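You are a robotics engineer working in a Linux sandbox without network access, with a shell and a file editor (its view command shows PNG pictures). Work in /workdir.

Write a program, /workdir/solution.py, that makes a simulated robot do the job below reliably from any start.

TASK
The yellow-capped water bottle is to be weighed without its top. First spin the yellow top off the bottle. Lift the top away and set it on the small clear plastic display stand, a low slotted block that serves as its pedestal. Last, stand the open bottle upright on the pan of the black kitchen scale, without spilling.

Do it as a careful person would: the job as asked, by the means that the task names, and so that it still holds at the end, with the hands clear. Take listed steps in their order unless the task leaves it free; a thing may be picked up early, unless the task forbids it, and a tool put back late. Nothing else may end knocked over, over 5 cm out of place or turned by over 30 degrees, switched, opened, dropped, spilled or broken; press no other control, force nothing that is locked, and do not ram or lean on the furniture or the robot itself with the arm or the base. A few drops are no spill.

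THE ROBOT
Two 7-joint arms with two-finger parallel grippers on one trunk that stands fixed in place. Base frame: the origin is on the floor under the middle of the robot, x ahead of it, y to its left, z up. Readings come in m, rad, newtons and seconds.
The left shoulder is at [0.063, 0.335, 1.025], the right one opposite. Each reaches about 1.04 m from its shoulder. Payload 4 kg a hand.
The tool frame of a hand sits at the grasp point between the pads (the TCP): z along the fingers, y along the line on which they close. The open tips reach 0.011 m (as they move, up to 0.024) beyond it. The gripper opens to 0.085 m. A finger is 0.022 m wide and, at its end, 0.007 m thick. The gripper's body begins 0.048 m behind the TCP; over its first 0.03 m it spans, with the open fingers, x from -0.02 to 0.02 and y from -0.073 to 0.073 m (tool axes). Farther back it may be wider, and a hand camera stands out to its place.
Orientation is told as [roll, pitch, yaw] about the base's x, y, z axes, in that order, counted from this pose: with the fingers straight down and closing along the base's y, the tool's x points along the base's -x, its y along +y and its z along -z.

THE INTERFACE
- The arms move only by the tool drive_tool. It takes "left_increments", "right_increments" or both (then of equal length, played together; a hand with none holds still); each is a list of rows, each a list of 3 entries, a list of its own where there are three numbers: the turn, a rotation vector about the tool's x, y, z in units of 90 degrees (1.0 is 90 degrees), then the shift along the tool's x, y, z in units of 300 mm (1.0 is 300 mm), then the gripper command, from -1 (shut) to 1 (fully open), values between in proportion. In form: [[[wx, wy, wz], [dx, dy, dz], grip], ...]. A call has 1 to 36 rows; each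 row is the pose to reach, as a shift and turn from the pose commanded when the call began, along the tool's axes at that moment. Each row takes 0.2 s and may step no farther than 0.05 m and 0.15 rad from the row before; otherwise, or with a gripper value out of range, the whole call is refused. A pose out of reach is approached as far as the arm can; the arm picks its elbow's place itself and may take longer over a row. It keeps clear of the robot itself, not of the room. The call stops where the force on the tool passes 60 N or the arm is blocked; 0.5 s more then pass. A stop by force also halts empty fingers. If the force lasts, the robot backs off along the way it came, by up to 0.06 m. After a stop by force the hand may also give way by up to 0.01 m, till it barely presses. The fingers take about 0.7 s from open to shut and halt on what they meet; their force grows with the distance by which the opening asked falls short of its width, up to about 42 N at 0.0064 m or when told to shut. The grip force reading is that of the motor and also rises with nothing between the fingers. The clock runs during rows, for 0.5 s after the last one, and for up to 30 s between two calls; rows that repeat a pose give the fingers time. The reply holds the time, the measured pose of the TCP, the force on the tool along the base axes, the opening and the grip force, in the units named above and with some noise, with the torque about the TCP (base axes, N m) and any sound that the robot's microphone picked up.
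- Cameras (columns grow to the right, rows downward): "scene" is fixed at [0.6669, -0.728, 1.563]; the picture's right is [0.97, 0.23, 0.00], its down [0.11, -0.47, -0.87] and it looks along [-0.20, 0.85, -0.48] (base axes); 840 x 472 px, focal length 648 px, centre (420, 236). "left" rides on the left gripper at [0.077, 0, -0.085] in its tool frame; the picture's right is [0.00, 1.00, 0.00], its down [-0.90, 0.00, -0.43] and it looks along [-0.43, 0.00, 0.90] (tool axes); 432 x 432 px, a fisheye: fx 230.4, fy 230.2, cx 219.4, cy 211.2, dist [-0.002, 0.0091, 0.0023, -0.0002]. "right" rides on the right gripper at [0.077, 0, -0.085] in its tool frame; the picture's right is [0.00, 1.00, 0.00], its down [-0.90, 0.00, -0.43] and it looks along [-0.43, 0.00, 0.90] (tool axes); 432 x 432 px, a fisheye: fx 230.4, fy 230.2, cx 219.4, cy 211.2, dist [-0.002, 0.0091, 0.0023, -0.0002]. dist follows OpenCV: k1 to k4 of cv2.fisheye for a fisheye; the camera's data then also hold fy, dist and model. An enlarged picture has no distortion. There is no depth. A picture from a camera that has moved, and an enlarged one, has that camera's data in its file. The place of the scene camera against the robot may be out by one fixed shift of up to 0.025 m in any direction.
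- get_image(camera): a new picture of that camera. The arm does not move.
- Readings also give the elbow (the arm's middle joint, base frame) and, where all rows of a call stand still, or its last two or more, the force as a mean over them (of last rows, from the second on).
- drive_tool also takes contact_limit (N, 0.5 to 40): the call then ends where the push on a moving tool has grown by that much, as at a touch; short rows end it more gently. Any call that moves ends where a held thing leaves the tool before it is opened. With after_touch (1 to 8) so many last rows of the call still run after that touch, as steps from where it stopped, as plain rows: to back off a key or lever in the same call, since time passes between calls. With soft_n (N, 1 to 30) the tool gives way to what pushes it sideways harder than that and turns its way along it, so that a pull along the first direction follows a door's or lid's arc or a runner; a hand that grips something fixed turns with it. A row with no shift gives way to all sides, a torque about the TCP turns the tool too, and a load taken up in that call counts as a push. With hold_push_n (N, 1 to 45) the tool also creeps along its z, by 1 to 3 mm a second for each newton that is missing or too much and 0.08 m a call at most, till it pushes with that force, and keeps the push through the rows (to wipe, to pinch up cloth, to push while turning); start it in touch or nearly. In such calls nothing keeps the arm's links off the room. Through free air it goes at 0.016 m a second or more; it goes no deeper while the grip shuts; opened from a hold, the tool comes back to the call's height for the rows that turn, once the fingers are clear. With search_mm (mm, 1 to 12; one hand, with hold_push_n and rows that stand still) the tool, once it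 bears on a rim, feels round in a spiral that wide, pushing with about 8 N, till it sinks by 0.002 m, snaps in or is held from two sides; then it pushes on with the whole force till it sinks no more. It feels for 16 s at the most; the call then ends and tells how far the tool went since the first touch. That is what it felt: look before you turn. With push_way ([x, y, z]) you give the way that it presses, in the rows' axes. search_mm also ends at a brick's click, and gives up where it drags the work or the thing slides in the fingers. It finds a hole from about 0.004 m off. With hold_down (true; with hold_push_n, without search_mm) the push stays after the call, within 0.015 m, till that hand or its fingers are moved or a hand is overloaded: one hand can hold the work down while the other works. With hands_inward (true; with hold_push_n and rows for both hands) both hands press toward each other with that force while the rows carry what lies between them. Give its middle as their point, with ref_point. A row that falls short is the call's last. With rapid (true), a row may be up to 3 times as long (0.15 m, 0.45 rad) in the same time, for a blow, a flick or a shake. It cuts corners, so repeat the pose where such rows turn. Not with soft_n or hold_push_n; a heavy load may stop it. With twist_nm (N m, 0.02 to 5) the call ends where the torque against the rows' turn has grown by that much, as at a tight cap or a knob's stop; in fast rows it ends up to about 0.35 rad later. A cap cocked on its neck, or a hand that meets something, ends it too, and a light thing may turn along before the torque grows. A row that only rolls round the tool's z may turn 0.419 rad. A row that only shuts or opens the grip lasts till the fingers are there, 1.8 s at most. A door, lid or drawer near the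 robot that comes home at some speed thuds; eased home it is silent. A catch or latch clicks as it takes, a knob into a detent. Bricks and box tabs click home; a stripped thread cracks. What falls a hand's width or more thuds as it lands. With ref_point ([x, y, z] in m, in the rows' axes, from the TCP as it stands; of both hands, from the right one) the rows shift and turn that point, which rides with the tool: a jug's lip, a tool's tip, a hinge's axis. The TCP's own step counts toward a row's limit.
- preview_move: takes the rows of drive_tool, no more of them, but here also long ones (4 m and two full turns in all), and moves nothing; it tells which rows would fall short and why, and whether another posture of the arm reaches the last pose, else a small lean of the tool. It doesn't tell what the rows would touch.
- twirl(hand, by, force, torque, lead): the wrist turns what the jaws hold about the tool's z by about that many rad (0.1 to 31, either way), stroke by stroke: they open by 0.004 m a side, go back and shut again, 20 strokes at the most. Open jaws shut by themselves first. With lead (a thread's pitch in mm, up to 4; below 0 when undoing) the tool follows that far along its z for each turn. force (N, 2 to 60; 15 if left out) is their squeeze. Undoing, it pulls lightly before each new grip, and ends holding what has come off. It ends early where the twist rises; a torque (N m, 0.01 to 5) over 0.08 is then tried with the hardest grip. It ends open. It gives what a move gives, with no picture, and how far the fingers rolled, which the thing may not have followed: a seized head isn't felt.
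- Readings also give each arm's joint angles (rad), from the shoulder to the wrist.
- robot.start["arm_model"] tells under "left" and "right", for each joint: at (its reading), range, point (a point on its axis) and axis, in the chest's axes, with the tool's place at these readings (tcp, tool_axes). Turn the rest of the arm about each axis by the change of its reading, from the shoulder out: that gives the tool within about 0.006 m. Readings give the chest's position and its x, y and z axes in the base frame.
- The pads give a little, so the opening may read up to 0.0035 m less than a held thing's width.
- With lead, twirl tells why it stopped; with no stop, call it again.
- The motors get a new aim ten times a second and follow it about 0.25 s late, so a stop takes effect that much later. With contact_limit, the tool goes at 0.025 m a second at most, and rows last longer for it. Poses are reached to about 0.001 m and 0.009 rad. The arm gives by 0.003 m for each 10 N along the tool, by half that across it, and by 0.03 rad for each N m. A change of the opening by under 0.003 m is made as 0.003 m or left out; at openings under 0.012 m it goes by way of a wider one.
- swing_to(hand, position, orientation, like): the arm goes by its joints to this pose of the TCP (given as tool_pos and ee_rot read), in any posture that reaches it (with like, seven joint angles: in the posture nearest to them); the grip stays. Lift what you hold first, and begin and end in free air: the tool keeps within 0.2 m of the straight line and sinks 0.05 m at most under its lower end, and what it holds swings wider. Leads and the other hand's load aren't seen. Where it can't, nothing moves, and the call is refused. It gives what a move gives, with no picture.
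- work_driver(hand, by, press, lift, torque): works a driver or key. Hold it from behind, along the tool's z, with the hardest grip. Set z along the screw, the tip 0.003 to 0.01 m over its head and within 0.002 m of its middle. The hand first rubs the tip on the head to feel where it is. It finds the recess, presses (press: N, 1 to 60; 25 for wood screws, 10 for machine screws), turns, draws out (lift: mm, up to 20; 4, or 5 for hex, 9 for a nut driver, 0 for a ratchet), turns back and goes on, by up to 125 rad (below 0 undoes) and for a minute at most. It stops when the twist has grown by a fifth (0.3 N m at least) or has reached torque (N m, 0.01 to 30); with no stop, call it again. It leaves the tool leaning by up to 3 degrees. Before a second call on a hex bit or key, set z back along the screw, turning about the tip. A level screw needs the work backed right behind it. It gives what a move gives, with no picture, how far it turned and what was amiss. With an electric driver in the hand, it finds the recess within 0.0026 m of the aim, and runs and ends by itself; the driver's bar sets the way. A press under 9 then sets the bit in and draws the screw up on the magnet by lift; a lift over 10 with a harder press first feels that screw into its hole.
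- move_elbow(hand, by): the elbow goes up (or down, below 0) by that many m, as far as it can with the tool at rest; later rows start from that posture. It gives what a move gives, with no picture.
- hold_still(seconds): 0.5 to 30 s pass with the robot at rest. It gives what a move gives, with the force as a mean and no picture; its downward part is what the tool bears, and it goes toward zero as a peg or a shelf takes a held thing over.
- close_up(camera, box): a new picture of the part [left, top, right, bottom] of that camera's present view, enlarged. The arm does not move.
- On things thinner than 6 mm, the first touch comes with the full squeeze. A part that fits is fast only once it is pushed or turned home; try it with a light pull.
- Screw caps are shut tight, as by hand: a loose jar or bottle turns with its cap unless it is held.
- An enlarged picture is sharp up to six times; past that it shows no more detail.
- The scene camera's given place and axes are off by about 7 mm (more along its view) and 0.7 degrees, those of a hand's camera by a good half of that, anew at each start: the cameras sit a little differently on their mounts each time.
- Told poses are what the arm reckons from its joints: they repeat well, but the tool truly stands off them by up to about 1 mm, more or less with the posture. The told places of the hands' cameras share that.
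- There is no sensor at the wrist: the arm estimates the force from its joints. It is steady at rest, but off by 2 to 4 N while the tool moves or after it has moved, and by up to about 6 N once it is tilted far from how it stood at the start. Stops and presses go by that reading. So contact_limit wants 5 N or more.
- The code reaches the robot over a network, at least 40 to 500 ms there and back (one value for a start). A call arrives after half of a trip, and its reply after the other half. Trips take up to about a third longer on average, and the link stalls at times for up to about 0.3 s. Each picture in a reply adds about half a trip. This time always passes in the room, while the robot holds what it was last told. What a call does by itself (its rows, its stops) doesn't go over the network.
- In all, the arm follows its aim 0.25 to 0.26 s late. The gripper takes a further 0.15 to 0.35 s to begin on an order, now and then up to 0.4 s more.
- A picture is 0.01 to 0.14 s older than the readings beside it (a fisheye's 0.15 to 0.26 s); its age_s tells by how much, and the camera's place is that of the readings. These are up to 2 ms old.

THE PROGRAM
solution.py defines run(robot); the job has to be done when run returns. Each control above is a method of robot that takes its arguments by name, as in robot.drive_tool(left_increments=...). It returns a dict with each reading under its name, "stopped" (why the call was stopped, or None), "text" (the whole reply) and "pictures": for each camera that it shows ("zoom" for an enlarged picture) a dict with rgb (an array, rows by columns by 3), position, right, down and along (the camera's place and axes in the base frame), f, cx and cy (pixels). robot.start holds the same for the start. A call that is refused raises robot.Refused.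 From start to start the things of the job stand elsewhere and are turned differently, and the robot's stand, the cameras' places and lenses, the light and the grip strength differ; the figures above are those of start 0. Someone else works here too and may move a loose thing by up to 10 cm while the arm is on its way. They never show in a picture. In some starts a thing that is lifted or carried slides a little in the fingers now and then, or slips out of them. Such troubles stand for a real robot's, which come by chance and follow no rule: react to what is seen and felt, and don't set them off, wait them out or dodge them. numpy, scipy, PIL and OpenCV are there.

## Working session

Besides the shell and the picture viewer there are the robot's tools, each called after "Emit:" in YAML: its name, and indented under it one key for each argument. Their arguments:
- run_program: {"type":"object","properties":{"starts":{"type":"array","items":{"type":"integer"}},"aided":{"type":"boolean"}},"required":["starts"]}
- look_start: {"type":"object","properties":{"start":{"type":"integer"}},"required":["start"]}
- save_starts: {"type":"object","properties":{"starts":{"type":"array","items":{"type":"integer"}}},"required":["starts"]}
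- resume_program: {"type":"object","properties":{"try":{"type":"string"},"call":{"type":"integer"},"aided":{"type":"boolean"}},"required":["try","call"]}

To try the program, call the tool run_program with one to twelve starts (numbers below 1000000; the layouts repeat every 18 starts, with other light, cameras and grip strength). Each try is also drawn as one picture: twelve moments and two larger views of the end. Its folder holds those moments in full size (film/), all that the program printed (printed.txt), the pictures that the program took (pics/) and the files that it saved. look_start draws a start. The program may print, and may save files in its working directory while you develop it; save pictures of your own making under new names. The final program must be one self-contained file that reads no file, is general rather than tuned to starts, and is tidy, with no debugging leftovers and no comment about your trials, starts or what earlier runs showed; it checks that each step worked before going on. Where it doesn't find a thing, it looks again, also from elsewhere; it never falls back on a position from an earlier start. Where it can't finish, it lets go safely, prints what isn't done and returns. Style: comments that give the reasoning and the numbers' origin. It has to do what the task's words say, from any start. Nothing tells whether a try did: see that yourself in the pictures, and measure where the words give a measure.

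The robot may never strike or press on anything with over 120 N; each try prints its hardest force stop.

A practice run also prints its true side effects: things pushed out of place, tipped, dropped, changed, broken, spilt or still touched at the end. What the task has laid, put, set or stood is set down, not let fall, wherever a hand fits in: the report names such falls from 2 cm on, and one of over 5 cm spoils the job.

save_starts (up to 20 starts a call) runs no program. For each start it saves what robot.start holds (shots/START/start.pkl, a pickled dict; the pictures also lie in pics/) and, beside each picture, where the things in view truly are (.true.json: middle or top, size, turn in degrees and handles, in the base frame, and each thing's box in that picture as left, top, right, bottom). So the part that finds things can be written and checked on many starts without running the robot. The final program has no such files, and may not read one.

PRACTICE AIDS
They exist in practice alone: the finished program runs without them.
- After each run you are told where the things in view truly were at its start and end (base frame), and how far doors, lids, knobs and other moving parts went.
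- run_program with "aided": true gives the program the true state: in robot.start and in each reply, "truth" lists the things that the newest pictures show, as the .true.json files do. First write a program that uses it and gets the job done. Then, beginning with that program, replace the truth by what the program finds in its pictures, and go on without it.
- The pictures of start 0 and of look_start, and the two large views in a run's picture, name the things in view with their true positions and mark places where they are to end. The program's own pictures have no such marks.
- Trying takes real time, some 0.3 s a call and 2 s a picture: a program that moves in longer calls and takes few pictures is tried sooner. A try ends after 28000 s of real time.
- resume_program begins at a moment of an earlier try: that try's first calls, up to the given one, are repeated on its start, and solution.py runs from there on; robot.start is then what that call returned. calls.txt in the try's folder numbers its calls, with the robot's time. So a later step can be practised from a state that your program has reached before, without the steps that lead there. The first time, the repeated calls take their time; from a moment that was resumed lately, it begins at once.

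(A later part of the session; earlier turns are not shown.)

View /workdir/dev/v.png

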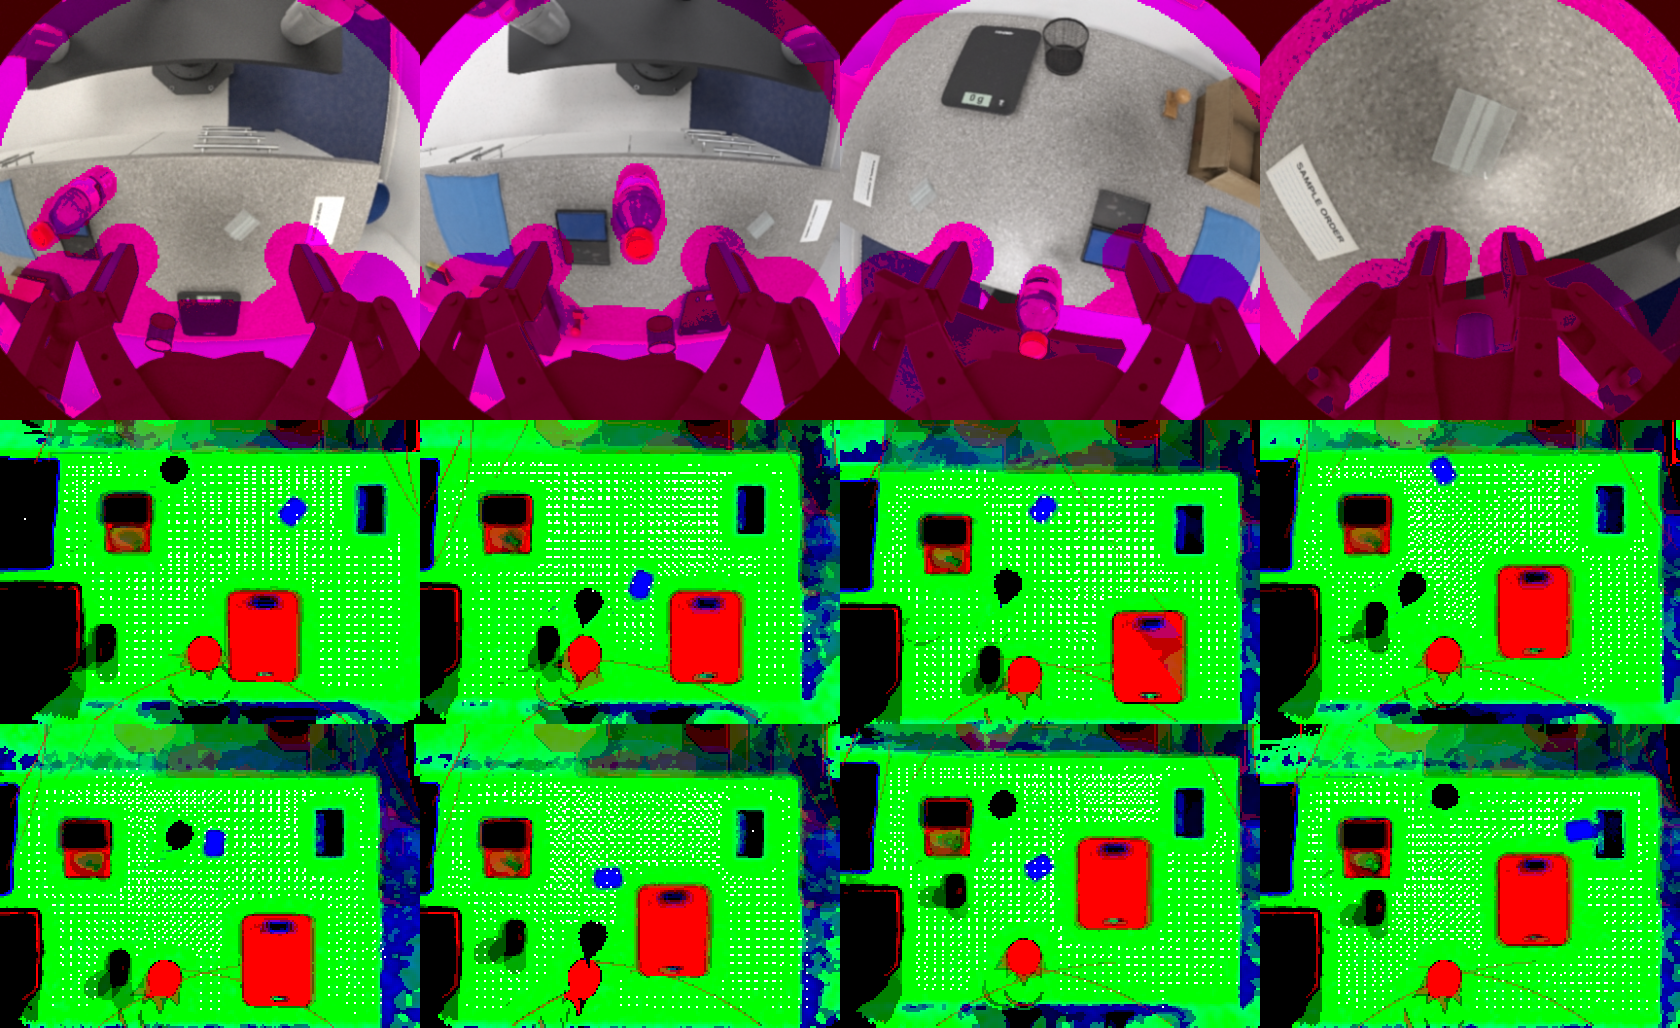

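```bash
cd /workdir; ls -la . src dev runs; cat src/a_head.py
```

```text
.:
total 40
drwxr-xr-x  8 agent agent 4096 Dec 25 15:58 .
drwxr-xr-x 22 root  root  4096 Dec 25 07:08 ..
drwxr-xr-x  2 agent agent 4096 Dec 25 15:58 dev
drwxr-xr-x  2 agent agent 4096 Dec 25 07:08 pics
drwxr-xr-x 20 agent agent 4096 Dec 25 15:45 runs
drwxr-xr-x 20 agent agent 4096 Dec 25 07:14 shots
-rw-r--r--  1 agent agent 4439 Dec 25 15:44 solution.py
drwxr-xr-x  2 agent agent 4096 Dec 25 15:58 src
drwxr-xr-x  3 agent agent 4096 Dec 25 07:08 start0

dev:
total 16156
drwxr-xr-x 2 agent agent    4096 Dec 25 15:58 .
drwxr-xr-x 8 agent agent    4096 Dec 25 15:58 ..
-rw-r--r-- 1 agent agent    1198 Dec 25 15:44 base.py
-rw-r--r-- 1 agent agent    1210 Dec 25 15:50 cal.pkl
-rw-r--r-- 1 agent agent 3284495 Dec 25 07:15 hand.png
-rw-r--r-- 1 agent agent    1457 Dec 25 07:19 kin.py
-rw-r--r-- 1 agent agent     363 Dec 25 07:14 mont.py
-rw-r--r-- 1 agent agent     353 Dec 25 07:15 mont2.py
-rw-r--r-- 1 agent agent 3661640 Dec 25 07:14 scene0.png
-rw-r--r-- 1 agent agent 3952978 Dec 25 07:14 scene1.png
-rw-r--r-- 1 agent agent 4062566 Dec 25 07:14 scene2.png
-rw-r--r-- 1 agent agent     399 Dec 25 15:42 sl.py
-rw-r--r-- 1 agent agent    3391 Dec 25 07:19 t1.py
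-rw-r--r-- 1 agent agent     989 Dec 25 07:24 t2.py
-rw-r--r-- 1 agent agent    2317 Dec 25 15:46 t3.py
-rw-r--r-- 1 agent agent    5327 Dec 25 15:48 t4.py
-rw-r--r-- 1 agent agent    5391 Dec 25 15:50 t5.py
-rw-r--r-- 1 agent agent    4963 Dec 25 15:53 t6.py
-rw-r--r-- 1 agent agent    2221 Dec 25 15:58 t7.py
-rw-r--r-- 1 agent agent     664 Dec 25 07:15 tr.py
-rw-r--r-- 1 agent agent 1488859 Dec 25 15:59 v.png
-rw-r--r-- 1 agent agent    2041 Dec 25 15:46 v1.py
-rw-r--r-- 1 agent agent    2176 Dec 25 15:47 v2.py

runs:
total 80
drwxr-xr-x 20 agent agent 4096 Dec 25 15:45 .
drwxr-xr-x  8 agent agent 4096 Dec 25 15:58 ..
drwxr-xr-x  4 agent agent 4096 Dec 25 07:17 002_start0
drwxr-xr-x  4 agent agent 4096 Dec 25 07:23 003_start1
drwxr-xr-x  4 agent agent 4096 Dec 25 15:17 004_start1
drwxr-xr-x  4 agent agent 4096 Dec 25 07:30 004_start13
drwxr-xr-x  4 agent agent 4096 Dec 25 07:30 004_start14
drwxr-xr-x  4 agent agent 4096 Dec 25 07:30 004_start3
drwxr-xr-x  4 agent agent 4096 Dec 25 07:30 004_start4
drwxr-xr-x  4 agent agent 4096 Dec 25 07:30 004_start6
drwxr-xr-x  4 agent agent 4096 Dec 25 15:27 004_start7
drwxr-xr-x  4 agent agent 4096 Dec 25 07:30 004_start9
drwxr-xr-x  4 agent agent 4096 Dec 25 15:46 005_start0
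drwxr-xr-x  4 agent agent 4096 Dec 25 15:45 005_start10
drwxr-xr-x  4 agent agent 4096 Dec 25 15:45 005_start13
drwxr-xr-x  4 agent agent 4096 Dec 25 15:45 005_start15
drwxr-xr-x  4 agent agent 4096 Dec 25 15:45 005_start16
drwxr-xr-x  4 agent agent 4096 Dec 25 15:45 005_start17
drwxr-xr-x  4 agent agent 4096 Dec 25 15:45 005_start5
drwxr-xr-x  4 agent agent 4096 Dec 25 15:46 005_start7

src:
total 36
drwxr-xr-x 2 agent agent  4096 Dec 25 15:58 .
drwxr-xr-x 8 agent agent  4096 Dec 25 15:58 ..
-rw-r--r-- 1 agent agent  9959 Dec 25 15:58 a_head.py
-rw-r--r-- 1 agent agent 15018 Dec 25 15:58 b_vision.py
"""Unscrew the water bottle's cap, set it on the clear stand, stand the bottle on the scale.

Both hand cameras first map the counter. One hand (the holder) takes the bottle from the side,
stands it where the other hand (the capper) reaches its top from above, and keeps hold of it.
The capper spins the cap off and sets it on the stand's ridges. Last, the holder carries the
open bottle, upright and low, to the pan. All numbers are in m, rad and N, in the base frame.
"""
import warnings
from itertools import combinations

import cv2
import numpy as np
from scipy import ndimage, optimize, sparse
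from scipy.spatial.distance import cdist
from scipy.spatial.transform import Rotation

# The things' own sizes. Heights count from what the thing stands on.
BOTTLE_RADIUS = 0.032
CAP_RADIUS = 0.016
CAP_HEIGHT = 0.013
CAP_TOP = 0.216                 # of the shut bottle
MARK_SHUT = 0.2065              # middle of all that is yellow on the shut bottle: cap and seal ring
MARK_OPEN = 0.199               # middle of the yellow seal ring, which stays on the neck
GRIP_HEIGHT = 0.105             # top of the label: straight wall, above the centre of weight
STAND_SIZE = (0.062, 0.050)     # its plate; two ridges, 0.015 across together, run the long way
STAND_PLATE = 0.003
STAND_TOP = 0.014
SCALE_SIZE = (0.220, 0.170)
SCALE_TOP = 0.018
PAN_SHIFT = 0.018               # from the scale's middle to the pan's, away from the display
DISPLAY_SHIFT = 0.083           # from the scale's middle to its display and tare key

# The hand. Its tips move forward as they close: 0.011 past the TCP when open, 0.024 when shut.
FULL_WIDTH = 0.085
CAP_WIDTH = 0.055               # opening that leaves 0.01 of air on each side of the cap
TIP_SHUT = 0.024
TIP_ON_CAP = 0.0225
CAMERA_OUT = 0.077

UP = np.array([0.0, 0.0, 1.0])
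FINGERS_DOWN = np.diag([-1.0, 1.0, -1.0])       # the tool's axes at roll, pitch, yaw = 0


class Trouble(Exception):
    """A step did not work out."""


class Slipped(Trouble):
    """What a hand held is no longer in it."""


# ------------------------------------------------------------------------------------ geometry

def norm(v):
    return float(np.linalg.norm(v))


def wrap(angle):
    return (angle + np.pi) % (2 * np.pi) - np.pi


def heading(angle):
    return np.array([np.cos(angle), np.sin(angle), 0.0])


def at_height(point, z):
    return np.array([point[0], point[1], z])


def turned(vector):
    return Rotation.from_rotvec(vector).as_matrix()


def turn_between(first, second):
    """The turn from one set of axes to another, as a vector along the first."""
    return Rotation.from_matrix(first.T @ second).as_rotvec()


def level_hand(yaw):
    """Tool axes with level fingers that point along yaw, and the camera on top."""
    return np.column_stack([UP, np.cross(heading(yaw), UP), heading(yaw)])


def hanging_hand(camera_yaw, lean=0.0, lean_yaw=0.0):
    """Tool axes with the fingers down and the camera toward camera_yaw, leant toward lean_yaw."""
    upright = np.column_stack([heading(camera_yaw), np.cross(heading(camera_yaw), UP), -UP])
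    return turned(lean * np.cross(heading(lean_yaw), UP)) @ upright


def line(start, end, step, turn):
    """Poses (place, axes) on the straight way from start to end, without the start."""
    spin = turn_between(start[1], end[1])
    count = int(np.ceil(max(norm(end[0] - start[0]) / step, norm(spin) / turn, 1)))
    return [(start[0] + (end[0] - start[0]) * k / count, start[1] @ turned(spin * k / count))
            for k in range(1, count + 1)]


def clearance(first, second):
    """The least gap between two sets of balls, each a row (x, y, z, radius)."""
    if not len(first) or not len(second):
        return np.inf
    return float((cdist(first[:, :3], second[:, :3]) - first[:, 3:] - second[:, 3]).min())


def bottle_balls(foot):
    """Balls that cover a bottle: its straight wall, then the shoulder and neck."""
    return np.array([[foot[0], foot[1], foot[2] + z, radius] for z, radius in (
        (0.015, 0.038), (0.05, 0.038), (0.085, 0.038), (0.12, 0.038), (0.155, 0.035),
        (0.185, 0.024), (0.208, 0.021))])


class Arm:
    """An arm's latest readings, and a model of its postures with the elbow up."""

    def __init__(self, name, start):
        model = start["arm_model"][name]
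        points = np.array(model["point"] + [model["tcp"]]) @ np.array(start["chest axes"])
        points += start["chest position"]
        self.name = name
        self.side = 1 if name == "left" else -1
        self.shoulder = points[1]
        self.upper, self.fore, self.hand = (norm(points[k + 2] - points[k]) for k in (1, 3, 5))
        self.limits = np.array(model["range"])
        self.asked_width = FULL_WIDTH
        self.mount_error = np.zeros(6)
        self.read(start)

    def read(self, reply):
        self.pos = np.array(reply[self.name + "_tool_pos"])
        self.rot = Rotation.from_euler("xyz", reply[self.name + "_ee_rot"]).as_matrix()
        self.rot = self.rot @ FINGERS_DOWN
        self.elbow = np.array(reply[self.name + "_elbow"])
        self.width = reply[self.name + "_width"]
        self.force = np.array(reply[self.name + "_ft_force"])

    @property
    def pose(self):
        return self.pos, self.rot

    def bearing(self, point):
        return np.arctan2(point[1] - self.shoulder[1], point[0] - self.shoulder[0])

    def distance(self, point):
        return norm(point[:2] - self.shoulder[:2])

    def posture(self, pos, rot):
        """The joint angles and the elbow's place for a pose; None if it is near a joint's end."""
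        span = pos - self.hand * rot[:, 2] - self.shoulder
        cosine = (span @ span - self.upper ** 2 - self.fore ** 2) / (2 * self.upper * self.fore)
        bend = np.arccos(np.clip(cosine, -1, 1))
        if bend < 0.35:         # nearer to straight, the elbow races for a small step of the tool
            return None
        yaw = np.arctan2(span[1], span[0])
        pitch = np.arctan2(norm(span[:2]), span[2]) - np.arctan2(
            self.fore * np.sin(bend), self.upper + self.fore * np.cos(bend))
        across = np.cross(UP, heading(yaw))
        along = np.sin(pitch + bend) * heading(yaw) + np.cos(pitch + bend) * UP
        # The wrist's joints are z-y-z angles from the forearm; a level hand bends it upward.
        wrist = np.array([np.cross(across, along), across, along]) @ rot * [-1, -1, 1]
        way = -1 if rot[2, 2] > -0.1 or wrist[0, 2] < 0 else 1
        angles = np.array([-self.side * yaw, pitch, 0.0, bend,
                           self.side * np.arctan2(way * wrist[1, 2], way * wrist[0, 2]),
                           way * np.arccos(np.clip(wrist[2, 2], -1, 1)),
                           self.side * np.arctan2(way * wrist[2, 1], -way * wrist[2, 0])])
        if np.any(angles < self.limits[:, 0] + 0.07) or np.any(angles > self.limits[:, 1] - 0.07):
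            return None
        elbow = self.shoulder + self.upper * (np.sin(pitch) * heading(yaw) + np.cos(pitch) * UP)
        return angles, elbow

    def balls(self, pos, rot, elbow, width):
        """Balls that cover the arm; the hand's sizes are those told for the robot, rounded up."""
        wrist = pos - self.hand * rot[:, 2]
        share = np.linspace(0.2, 1, 5)[:, None]
        links = np.vstack([self.shoulder + share * (elbow - self.shoulder),
                           elbow + share * (wrist - elbow)])
        parts = [[0, 0, z, 0.05] for z in (-0.25, -0.19, -0.135, -0.085)]
        parts += [[CAMERA_OUT, 0, -0.095, 0.032], [-0.045, 0, -0.11, 0.028]]
        for way in (1, -1):
            parts += [[0.055, way * 0.025, -0.16, 0.035], [0, way * 0.035, -0.05, 0.03],
                      [0, way * (width / 2 + 0.02), -0.033, 0.026],
                      [0, way * (width / 2 + 0.006), -0.012, 0.018],
                      [0, way * (width / 2 + 0.004), 0.009, 0.018]]
        parts = np.array(parts)
        return np.vstack([np.column_stack([links, np.full(len(links), 0.055)]),
                          np.column_stack([pos + parts[:, :3] @ rot.T, parts[:, 3]])])

    def balls_now(self):
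        return self.balls(self.pos, self.rot, self.elbow, self.width)

    def balls_along(self, poses, width):
        """The balls at all of these poses together; None if one of them is out of reach."""
        found = []
        for pose in poses:
            posture = self.posture(*pose)
            if posture is None:
                return None
            found.append(self.balls(*pose, posture[1], width))
        return np.vstack(found)

    def least_slant(self, point, room=0.0):
        """How far a level hand at point must turn from the line to its shoulder.

        The folded elbow keeps the wrist 0.245 from the shoulder; 0.275 leaves a margin. room is
        how far the hand must also be able to back away.
        """
        reach = self.distance(point)
        return max(np.arccos(np.clip((reach ** 2 + back ** 2 - 0.275 ** 2) / (2 * reach * back),
                                     -1, 1)) for back in (self.hand, self.hand + room))

    def slanted(self, point, slant):
        """Level tool axes at point; the slant swings the wrist away from the robot's middle."""
        return level_hand(self.bearing(point) - self.side * slant)

    def over(self, point, camera_yaw, rise=0.0):
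        """Axes for fingertips at point and up to rise above it: upright, or leant just enough."""
        for lean in np.arange(0.0, 0.75, 0.02):
            rot = hanging_hand(camera_yaw, lean, self.bearing(point))
            if self.posture(point + rise * UP - TIP_ON_CAP * rot[:, 2], rot):
                return rot
        return None

    def lookout(self, x, y, z, yaw, lean, camera_out=True):
        """A pose high over the counter, told for the left arm and mirrored for the right."""
        yaw *= self.side
        return (np.array([x, y * self.side, z]),
                hanging_hand(yaw if camera_out else yaw + np.pi, lean, yaw))
```

```bash
cd /workdir; cat src/b_vision.py
```

```text
# -------------------------------------------------------------------------------------- vision

class Grid:
    """Square cells on a level plane: rows run along x, columns along y."""

    def __init__(self, low, high, cell):
        self.low, self.cell = np.array(low[:2], float), cell
        self.xy = np.dstack(np.meshgrid(np.arange(low[0], high[0], cell),
                                        np.arange(low[1], high[1], cell), indexing="ij"))
        self.shape = self.xy.shape[:2]

    @classmethod
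    def ahead(cls, cell):
        """All that the arms can work on in front of the robot."""
        return cls((0.30, -0.55), (1.06, 0.50), cell)

    @classmethod
    def around(cls, point, reach, cell):
        return cls(point[:2] - reach, point[:2] + reach, cell)

    def points(self, z):
        return np.dstack([self.xy, np.full(self.shape, z)])

    def index(self, point):
        cell = np.rint((np.asarray(point)[..., :2] - self.low) / self.cell).astype(int)
        return tuple(np.moveaxis(np.clip(cell, 0, np.array(self.shape) - 1), -1, 0))

    def blur(self, image, length):
        return cv2.GaussianBlur(image.astype(np.float32), (0, 0), length / self.cell)

    def smooth(self, image, weight, length):
        """The weighted mean of image around each cell."""
        return self.blur(image * weight, length) / (self.blur(weight, length) + 1e-3)


class View:
    """A fisheye picture from a hand, with the pixels that the given balls don't hide."""

    def __init__(self, picture, arm, balls):
        self.rgb, self.arm = picture["rgb"], arm
        self.focal = np.array([picture["f"], picture["fy"]])
        self.centre = np.array([picture["cx"], picture["cy"]]) - 0.5    # pixel middles
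        self.dist = picture["dist"]
        self.told_pos = np.array(picture["position"])
        self.told_rot = Rotation.from_matrix(np.column_stack(
            [picture["right"], picture["down"], picture["along"]])).as_matrix()
        self.correct(arm.mount_error)
        rows, columns = np.indices(self.rgb.shape[:2])
        self.pixels = np.dstack([columns, rows]).astype(float)
        self.hide(balls)

    def correct(self, error):
        """Shift and turn the camera, along its own axes, by the error of its mount."""
        self.pos = self.told_pos + self.told_rot @ error[:3]
        self.rot = self.told_rot @ turned(error[3:])

    def hide(self, balls):
        rays = self.rays(self.pixels[::2, ::2])
        clear = rays @ self.rot[:, 2] > np.cos(0.98)    # the lens's circle ends just beyond
        for ball in balls:
            way = ball[:3] - self.pos
            if norm(way) > ball[3] + 0.015:             # else it is the camera's own housing
                clear &= rays @ way < np.sqrt(way @ way - ball[3] ** 2)
        self.clear = cv2.resize(clear.astype(np.uint8), self.rgb.shape[1::-1],
                                interpolation=cv2.INTER_NEAREST)

    def bent(self, angle):
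        return angle * (1 + sum(k * angle ** (2 * n + 2) for n, k in enumerate(self.dist)))

    def project(self, points):
        local = (points - self.pos) @ self.rot
        out = np.linalg.norm(local[..., :2], axis=-1, keepdims=True) + 1e-12
        angle = self.bent(np.arctan2(out, local[..., 2:]))
        return local[..., :2] / out * angle * self.focal + self.centre

    def rays(self, pixels):
        flat = (pixels - self.centre) / self.focal
        angle = out = np.linalg.norm(flat, axis=-1, keepdims=True) + 1e-12
        for _ in range(3):
            angle = angle - (self.bent(angle) - out)
        return np.concatenate([flat / out * np.sin(angle), np.cos(angle)], axis=-1) @ self.rot.T

    def meet(self, rays, z):
        """Where rays from the camera meet the level plane at z."""
        return self.pos + rays * (z - self.pos[2]) / rays[..., 2:]

    def top(self, grid, z):
        """The picture laid out on the plane at z as log colours, and where it shows that plane."""
        pixels = self.project(grid.points(z)).astype(np.float32)
        colours = np.log(cv2.remap(self.rgb, pixels, None, cv2.INTER_LINEAR) + np.float32(3))
        return colours, cv2.remap(self.clear, pixels, None, cv2.INTER_NEAREST) > 0

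    def counter_colour(self, z):
        """Log colour of the bare counter: that of the commonest hue among the cells in view."""
        grid = Grid.ahead(0.005)
        colours, seen = self.top(grid, z)
        colours = grid.blur(colours, 0.005)[seen & (colours.max(axis=2) < np.log(250))]
        if len(colours) < 100:
            return np.full(3, np.log(128))
        tint = colours[:, 1] - colours[:, 0]
        order = np.argsort(tint)
        quarter = len(order) // 4
        first = np.argmin(tint[order[quarter:]] - tint[order[:-quarter]])
        return colours[order[first:first + quarter]].mean(axis=0)


class Surface:
    """One view's verdict on each cell of a plane, from its colour against the bare counter's.

    Log colour ratios don't depend on the exposure, and taking the counter's off removes the
    colour cast. The stand is 0.03 greener than the counter, against a grain of about 0.004.
    """

    def __init__(self, view, grid, z, counter_z):
        colours, seen = view.top(grid, z)
        self.seen = seen & (colours.max(axis=2) < np.log(253))      # glare tells nothing
        colours = grid.blur(colours, grid.cell) - view.counter_colour(counter_z)
        tint = colours[..., 1] - colours[..., 0]
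        blue = colours[..., 2] - colours[..., 1]
        light = colours.mean(axis=2)
        # Shadows and the lamp's sheen change slowly: follow them on the cells that look bare.
        bare = self.seen & (np.abs(tint) < 0.012) & (np.abs(blue) < 0.04) & (np.abs(light) < 0.5)
        tint = tint - grid.smooth(tint, bare, 0.03)
        light = light - grid.smooth(light, bare, 0.03)
        grey = (np.abs(light) < 0.3) & (np.abs(blue) < 0.07)
        self.bare = self.seen & grey & (np.abs(grid.blur(tint, 0.003)) < 0.014)
        self.stand = np.clip(tint / 0.03, -0.3, 1.5) * (grey & (np.abs(tint) < 0.08))
        self.black = (light < -0.45) & (np.abs(tint) < 0.2) & (np.abs(blue) < 0.2)
        self.display = (tint > 0.07) & (np.abs(light) < 0.6) & (blue < 0)


def pooled(surfaces, name):
    """The mean of one verdict over the views that see each cell, and where any of them does."""
    count = sum(surface.seen.astype(np.float32) for surface in surfaces)
    total = sum(getattr(surface, name) * surface.seen.astype(np.float32) for surface in surfaces)
    return total / np.maximum(count, 1), count > 0


def along_across(xy, middle, yaw):
    offset = xy - middle[:2]
    return offset @ heading(yaw)[:2], offset @ heading(yaw + np.pi / 2)[:2]


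def fit_rectangle(grid, evidence, seen, size, ridge=0.0):
    """Middle, yaw and quality (1 at best) of the rectangle that the evidence fills and ends at.

    It is the least-squares match of a pattern that is 1 inside, by ridge more along its middle
    line, with a charge for evidence in a band around it.
    """
    def pattern(xy, middle, yaw):
        along, across = (np.abs(v) for v in along_across(xy, middle, yaw))
        depth = np.minimum(size[0] / 2 - along, size[1] / 2 - across)
        inside, outer, rib = (np.clip(0.5 + v / (2 * grid.cell), 0, 1)
                              for v in (depth, depth + 0.012, 0.0075 - across))
        shape = inside * (1 + ridge * rib)
        return (2 * shape - (outer - inside)) / area, shape ** 2 / area

    area = size[0] * size[1] / grid.cell ** 2
    seen = seen.astype(np.float32)
    evidence = (evidence * seen).astype(np.float32)
    half = int((norm(size) / 2 + 0.02) / grid.cell)
    stencil = np.moveaxis(np.mgrid[-half:half + 1, -half:half + 1], 0, -1) * grid.cell
    guesses = []
    for yaw in np.arange(0, np.pi, np.pi / 18):
        gain, cost = pattern(stencil, np.zeros(2), yaw)
        score = (cv2.filter2D(evidence, -1, gain, borderType=cv2.BORDER_CONSTANT)
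                 - cv2.filter2D(seen, -1, cost, borderType=cv2.BORDER_CONSTANT))
        best = np.unravel_index(score.argmax(), score.shape)
        guesses.append((score[best], *grid.xy[best], yaw))
    guess = np.array(max(guesses)[1:])
    near = np.linalg.norm(grid.xy - guess[:2], axis=2) < norm(size) / 2 + 0.03
    xy, evidence, seen = grid.xy[near], evidence[near], seen[near]

    def misfit(trial):
        gain, cost = pattern(xy, trial, trial[2])
        return cost @ seen - gain @ evidence

    simplex = guess + np.vstack([np.zeros(3), np.diag([2 * grid.cell, 2 * grid.cell, 0.06])])
    fit = optimize.minimize(misfit, guess, method="Nelder-Mead",
                            options={"initial_simplex": simplex, "xatol": 1e-4})
    return fit.x[:2], fit.x[2], -fit.fun


def find_stand(views, grid, counter_z):
    """The middle of the stand's top and the way its ridges run, or None."""
    surfaces = [Surface(view, grid, counter_z + STAND_PLATE, counter_z) for view in views]
    middle, yaw, quality = fit_rectangle(grid, *pooled(surfaces, "stand"), STAND_SIZE, ridge=0.3)
    return (at_height(middle, counter_z + STAND_TOP), yaw) if quality > 0.4 else None


def find_scale(views, counter_z):
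    """The middle of the scale's top and the way from its display to its pan, or None."""
    grid = Grid.ahead(0.004)
    surfaces = [Surface(view, grid, counter_z + SCALE_TOP, counter_z) for view in views]
    black, seen = pooled(surfaces, "black")
    display = pooled(surfaces, "display")[0]
    middle, yaw, quality = fit_rectangle(grid, black, seen, SCALE_SIZE)
    along, across = along_across(grid.xy, middle, yaw)
    window = (np.abs(np.abs(along) - DISPLAY_SHIFT) < 0.02) & (np.abs(across) < 0.035)
    if (display * np.sign(along))[window].sum() > 0:
        yaw += np.pi
    return (at_height(middle, counter_z + SCALE_TOP), yaw) if quality > 0.4 else None


def yellow_marks(view, counter_z):
    """For each yellow patch: the ray to its middle, and its range if it is as wide as the cap.

    Against the counter's colour the cap has over twice as much green as blue, and little more
    red than green; wood and cardboard are redder and less deep.
    """
    balance = view.counter_colour(counter_z)
    colours = np.log(view.rgb + np.float32(8)) - (balance - balance.mean())
    red, green, blue = np.moveaxis(colours, 2, 0)
    yellow = (green - blue > 0.6) & (red - green > -0.05) & (red - green < 0.38)
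    labels, count = ndimage.label(ndimage.binary_dilation(yellow, iterations=2))
    marks = []
    for label in range(1, count + 1):
        rays = view.rays(view.pixels[yellow & (labels == label)])
        if len(rays) < 20:
            continue
        ahead = rays.mean(axis=0) / norm(rays.mean(axis=0))
        across = np.cross(ahead, UP + 1e-6)
        sides = np.array([across, np.cross(ahead, across)]) / norm(across)
        flat = rays @ sides.T / (rays @ ahead)[:, None]
        low, high = flat.min(axis=0), flat.max(axis=0)
        ray = ahead + (low + high) / 2 @ sides
        marks.append((ray / norm(ray), 2 * CAP_RADIUS / (high[0] - low[0] + 1e-6)))
    return marks


def caps_at(view, z, counter_z):
    """The places on the plane at z of yellow patches that are as wide there as the cap."""
    places = []
    for ray, distance in yellow_marks(view, counter_z):
        place = view.meet(ray, z)
        if 0.75 < (place - view.pos) @ ray / distance < 1.25:
            places.append(place)
    return places


def rough_height(views):
    """The counter's height to about 0.01: the plane on which the views agree best."""
    grid = Grid.ahead(0.008)

    def agreement(z):
        tops = []
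        for view in views:
            colours, seen = view.top(grid, z)
            grey = colours.mean(axis=2)
            tops.append((grid.smooth(grey, seen, 0.008) - grid.smooth(grey, seen, 0.03)) * seen)
        return sum((a * b).sum() / (norm(a) * norm(b) + 1e-6) for a, b in combinations(tops, 2))

    return max(np.arange(0.75, 1.02, 0.01), key=agreement)


def match_speckles(views, z):
    """Pixel pairs (view, pixels, view, pixels) that show the same speckles of the counter."""
    grid = Grid.ahead(0.0015)
    half, slack = 14, 16        # cells: a patch 0.04 wide, sought 0.024 to each side
    reach = half + slack
    tops = []
    for view in views:
        colours, seen = view.top(grid, z)
        grey = colours.mean(axis=2)
        # Edges belong to raised things or the counter's end, and would pull the match off.
        even = seen & (np.abs(grid.blur(grey, 0.003) - grid.blur(grey, 0.0135)) < 0.09)
        tops.append((view, grid.blur(grey, 0.0013) - grid.blur(grey, 0.005),
                     ndimage.minimum_filter(even, 2 * half + 1)))
    lattice = np.zeros(grid.shape, bool)
    lattice[reach:-reach:half, reach:-reach:half] = True
    pairs = []
    for (one, first, first_even), (other, second, second_even) in combinations(tops, 2):
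        found = []
        for r, c in np.argwhere(lattice & first_even & second_even):
            score = cv2.matchTemplate(second[r - reach:r + reach + 1, c - reach:c + reach + 1],
                                      first[r - half:r + half + 1, c - half:c + half + 1],
                                      cv2.TM_CCOEFF_NORMED)
            _, best, _, (j, i) = cv2.minMaxLoc(score)
            if best > 0.55 and 0 < min(i, j) and max(i, j) < 2 * slack:
                peak = [(a - b) / (2 * (a - 2 * best + b) - 1e-9) for a, b in (
                    (score[i - 1, j], score[i + 1, j]), (score[i, j - 1], score[i, j + 1]))]
                shift = (np.array([i, j]) - slack + peak) * grid.cell
                found.append([at_height(grid.xy[r, c], z), at_height(grid.xy[r, c] + shift, z)])
        if len(found) >= 8:
            found = np.array(found)
            pairs.append((one, one.project(found[:, 0]), other, other.project(found[:, 1])))
    return pairs


def calibrate(arms, views, pairs, z, z_error):
    """Fit both cameras' mount errors and the counter's height so that matched speckles meet.

    Gives the height, and the speckles that then do meet: they surely lie on the counter.
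    """
    spread = np.tile([0.004] * 3 + [0.007] * 3, 2)      # the mounts' errors as told

    def ends(guess):
        for k, arm in enumerate(arms):
            arm.mount_error = guess[6 * k:6 * k + 6]
        for view in views:
            view.correct(view.arm.mount_error)
        return [(one.meet(one.rays(a), guess[12]), other.meet(other.rays(b), guess[12]))
                for one, a, other, b in pairs]

    def misfit(guess):
        # Each pair of views shares its poses' error of 0.001, so it counts as ten matches.
        gaps = [(a - b)[:, :2].ravel() / 0.001 * np.sqrt(10 / len(a)) for a, b in ends(guess)]
        return np.concatenate(gaps + [guess[:12] / spread, [(guess[12] - z) / z_error]])

    fit = optimize.least_squares(misfit, np.append(np.zeros(12), z), loss="soft_l1", x_scale=0.003)
    sure = np.vstack([a[np.linalg.norm(a - b, axis=1) < 0.002] for a, b in ends(fit.x)])
    return fit.x[12], sure[:, :2]
```

```bash
cd /workdir; cat dev/t7.py; echo ------; cat dev/kin.py; echo ------; cat dev/tr.py; echo -----; cat dev/sl.py; echo -----; cat dev/base.py
```

```text
import sys,pickle,time
exec(open('src/a_head.py').read()+open('src/b_vision.py').read())
np.set_printoptions(precision=1,suppress=True,linewidth=170)
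_fr=fit_rectangle
def fit_rectangle(*a,**k):
    r=_fr(*a,**k); Q.append(round(r[2],2)); return r
ims=[]
for s in (0,5,7,10,13,15,16,17):
    d=pickle.load(open(f'runs/005_start{s}/views.pkl','rb')); Q=[]
    A={h:Arm(h,d['start']) for h in('left','right')}; V=[];Hv=[]
    t=time.time()
    for v in d['views']:
        if v['hand']=='scene' or v['tag']=='hoverz': continue
        for a in A.values(): a.read(v['state'])
        v['balls']=np.vstack([a.balls_now() for a in A.values()])
        w=View(v['pic'],A[v['hand']],v['balls']); w.b=v['balls']; (Hv if v['tag']=='hover' else V).append(w)
    z0=rough_height(V); P=match_speckles(V,z0); z,sure=calibrate(list(A.values()),V,P,z0,0.02); t1=time.time()-t
    T={t['name']:t for t in d['start']['truth']}
    caps=[p for v in V for p in caps_at(v,z+MARK_SHUT,z)]
    lid=np.array(T['lid']['centre'])
    for v in V: v.hide(np.vstack([v.b,bottle_balls(at_height(lid,z))]))
    st=find_stand(V,Grid.ahead(0.002),z); sc=find_scale(V,z); ts=T['slotted display stand']
    e=lambda r:((r[0]-ts['centre'])[:2]*1000,round(np.degrees(wrap(2*(r[1]-np.radians(ts['yaw'])))/2)))
    print(s,'z %.2f %.4f'%(z0,z),len(sure),'xmin %.3f'%sure[:,0].min(),'caps',*[(c-lid)[:2]*1000 for c in caps],'| stand',*e(st),'pan',(sc[0]+PAN_SHIFT*heading(sc[1])-T['kitchen scale pan']['top'])[:2]*1000,end=' ')
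    for v in Hv:
        v.correct(v.arm.mount_error); print('hover',*e(find_stand([v],Grid.around(st[0],0.08,0.001),z)),end=' ')
    print(*Q,'%.1f %.1f'%(t1,time.time()-t))
    g=Grid.ahead(0.005); S=[Surface(v,g,z,z) for v in V]
    im=np.dstack([pooled(S,k)[0] for k in('stand','bare','black')]); im=(np.clip(im,0,1)*255).astype(np.uint8); im[g.index(sure)]=255
    ims.append(cv2.resize(im,None,fx=2,fy=2,interpolation=0))
    if s==0: top=np.hstack([cv2.resize(v.rgb[:,:,::-1]*np.where(v.clear[...,None],1,np.array([1,0,1])).astype(np.uint8)|np.where(v.clear[...,None],0,np.array([0,0,64])).astype(np.uint8),(420,420)) for v in V[:2]+V[-1:]+Hv])
cv2.imwrite('dev/v.png',np.vstack([top,np.hstack(ims[:4]),np.hstack(ims[4:])]))
------
def rod(a,t):
    K=np.array([[0,-a[2],a[1]],[a[2],0,-a[0]],[-a[1],a[0],0]])
    return np.eye(3)+np.sin(t)*K+(1-np.cos(t))*K@K
class Arm:
    def __init__(s,start,h):
        m=start['arm_model'][h]; C=np.array(start['chest axes']).T; c=np.array(start['chest position'])
        s.q0=np.array(m['at']); s.lim=np.array(m['range']); s.pt=np.array(m['point'])@C.T+c
        s.ax=np.array(m['axis'])@C.T; s.ax/=np.linalg.norm(s.ax,axis=1)[:,None]
        s.tcp=C@m['tcp']+c; s.R=C@np.array(m['tool_axes']).T; s.sh=s.pt[1]
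    def fk(s,q):
        R=np.eye(3); t=np.zeros(3); P=[];A=[]
        for i in range(7):
            P.append(R@s.pt[i]+t); A.append(R@s.ax[i])
            Ri=rod(s.ax[i],q[i]-s.q0[i]); t=t+R@(s.pt[i]-Ri@s.pt[i]); R=R@Ri
        return R@s.tcp+t,R@s.R,np.array(P),np.array(A)
    def ik(s,p,R,seed):
        q=np.array(seed,float); free=[0,1,3,4,5,6]
        for it in range(60):
            t,Rt,P,A=s.fk(q)
            e=np.r_[p-t,0.3*Rot.from_matrix(R@Rt.T).as_rotvec()]
            if np.linalg.norm(e)<3e-4: return q
            J=np.r_[np.cross(A,t-P).T,0.3*A.T][:,free]
            d=np.linalg.solve(J.T@J+1e-4*np.eye(6),J.T@e)
            q[free]+=d*min(1,0.4/np.abs(d).max()); q=np.clip(q,s.lim[:,0],s.lim[:,1])
        return None
def side(yaw):
    z=np.array([np.cos(yaw),np.sin(yaw),0]); x=np.array([0,0,1.]); return np.c_[x,np.cross(z,x),z]
def down(yaw,tilt=0.):
    return Rot.from_euler('ZY',[yaw,-tilt]).as_matrix()@R0
------
import pickle, json, sys
def truth(s):
    T={}
    for c in ('scene','left','right'):
        for t in json.load(open(f'/workdir/shots/{s}/pics/000_{c}.true.json'))['things']:
            T.setdefault(t['name'],t).setdefault('cams',[]).append(c[0])
    return T
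if __name__=='__main__':
  for s in map(int,sys.argv[1:]):
    d=pickle.load(open(f'/workdir/shots/{s}/start.pkl','rb'))
    print(s,'L',d['left_tool_pos'],'R',d['right_tool_pos'],'chest',d['chest position'],'cam',d['pictures']['scene']['position'])
    for n,t in truth(s).items():
        print('   ',n,t.get('centre',t.get('top')),t.get('size'),t.get('yaw'),t.get('foot_top_z'),''.join(t['cams']))
-----
import sys,re
for f in sys.argv[2:]:
    print('==',f)
    a,b=map(int,sys.argv[1].split(':'))
    for l in open(f'/workdir/runs/{f}/log.txt').read().split('\n')[a:b]:
        l=re.sub(r"the force on the tool changed by as much.*?got","touch",l)
        l=re.sub(r", \('kit.*?\)",'',l); l=re.sub(r"[\[\]\(\)',{}]",'',l); l=re.sub(r' +',' ',l)
        l=re.sub(r"\b0\.",".",l)
        print(l[:230])
-----
import numpy as np, cv2, pickle
from scipy.spatial.transform import Rotation as Rot
R0=np.diag([-1.,1,-1])
def rotm(e): return Rot.from_euler('xyz',e).as_matrix()@R0
def eul(R): return Rot.from_matrix(R@R0).as_euler('xyz')
class Bot:
    def __init__(s,robot):
        s.r=robot; s.last=robot.start; s.grip={'left':1.,'right':1.}
    def upd(s,r):
        if 'left_tool_pos' in r: s.last=r
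        return r
    def pose(s,h): return np.array(s.last[h+'_tool_pos']),rotm(s.last[h+'_ee_rot'])
    def move(s,h,p=None,R=None,step=0.04,ang=0.13,grip=None,**kw):
        if grip is not None: s.grip[h]=grip
        for _ in range(2):
            p0,Ra=s.pose(h)
            p1=p0 if p is None else np.array(p,float); R1=Ra if R is None else R
            d=Ra.T@(p1-p0); w=Rot.from_matrix(Ra.T@R1).as_rotvec()
            n=int(max(np.ceil(np.linalg.norm(d)/step),np.ceil(np.linalg.norm(w)/ang),1))
            rows=[[list(w*k/n/(np.pi/2)),list(d*k/n/0.3),s.grip[h]] for k in range(1,min(n,36)+1)]
            r=s.upd(s.r.drive_tool(**{h+'_increments':rows},**kw))
            if n<=36 or r['stopped']: break
        return r
def T(r,name):
    for t in r['truth']:
        if t['name']==name: return t
```

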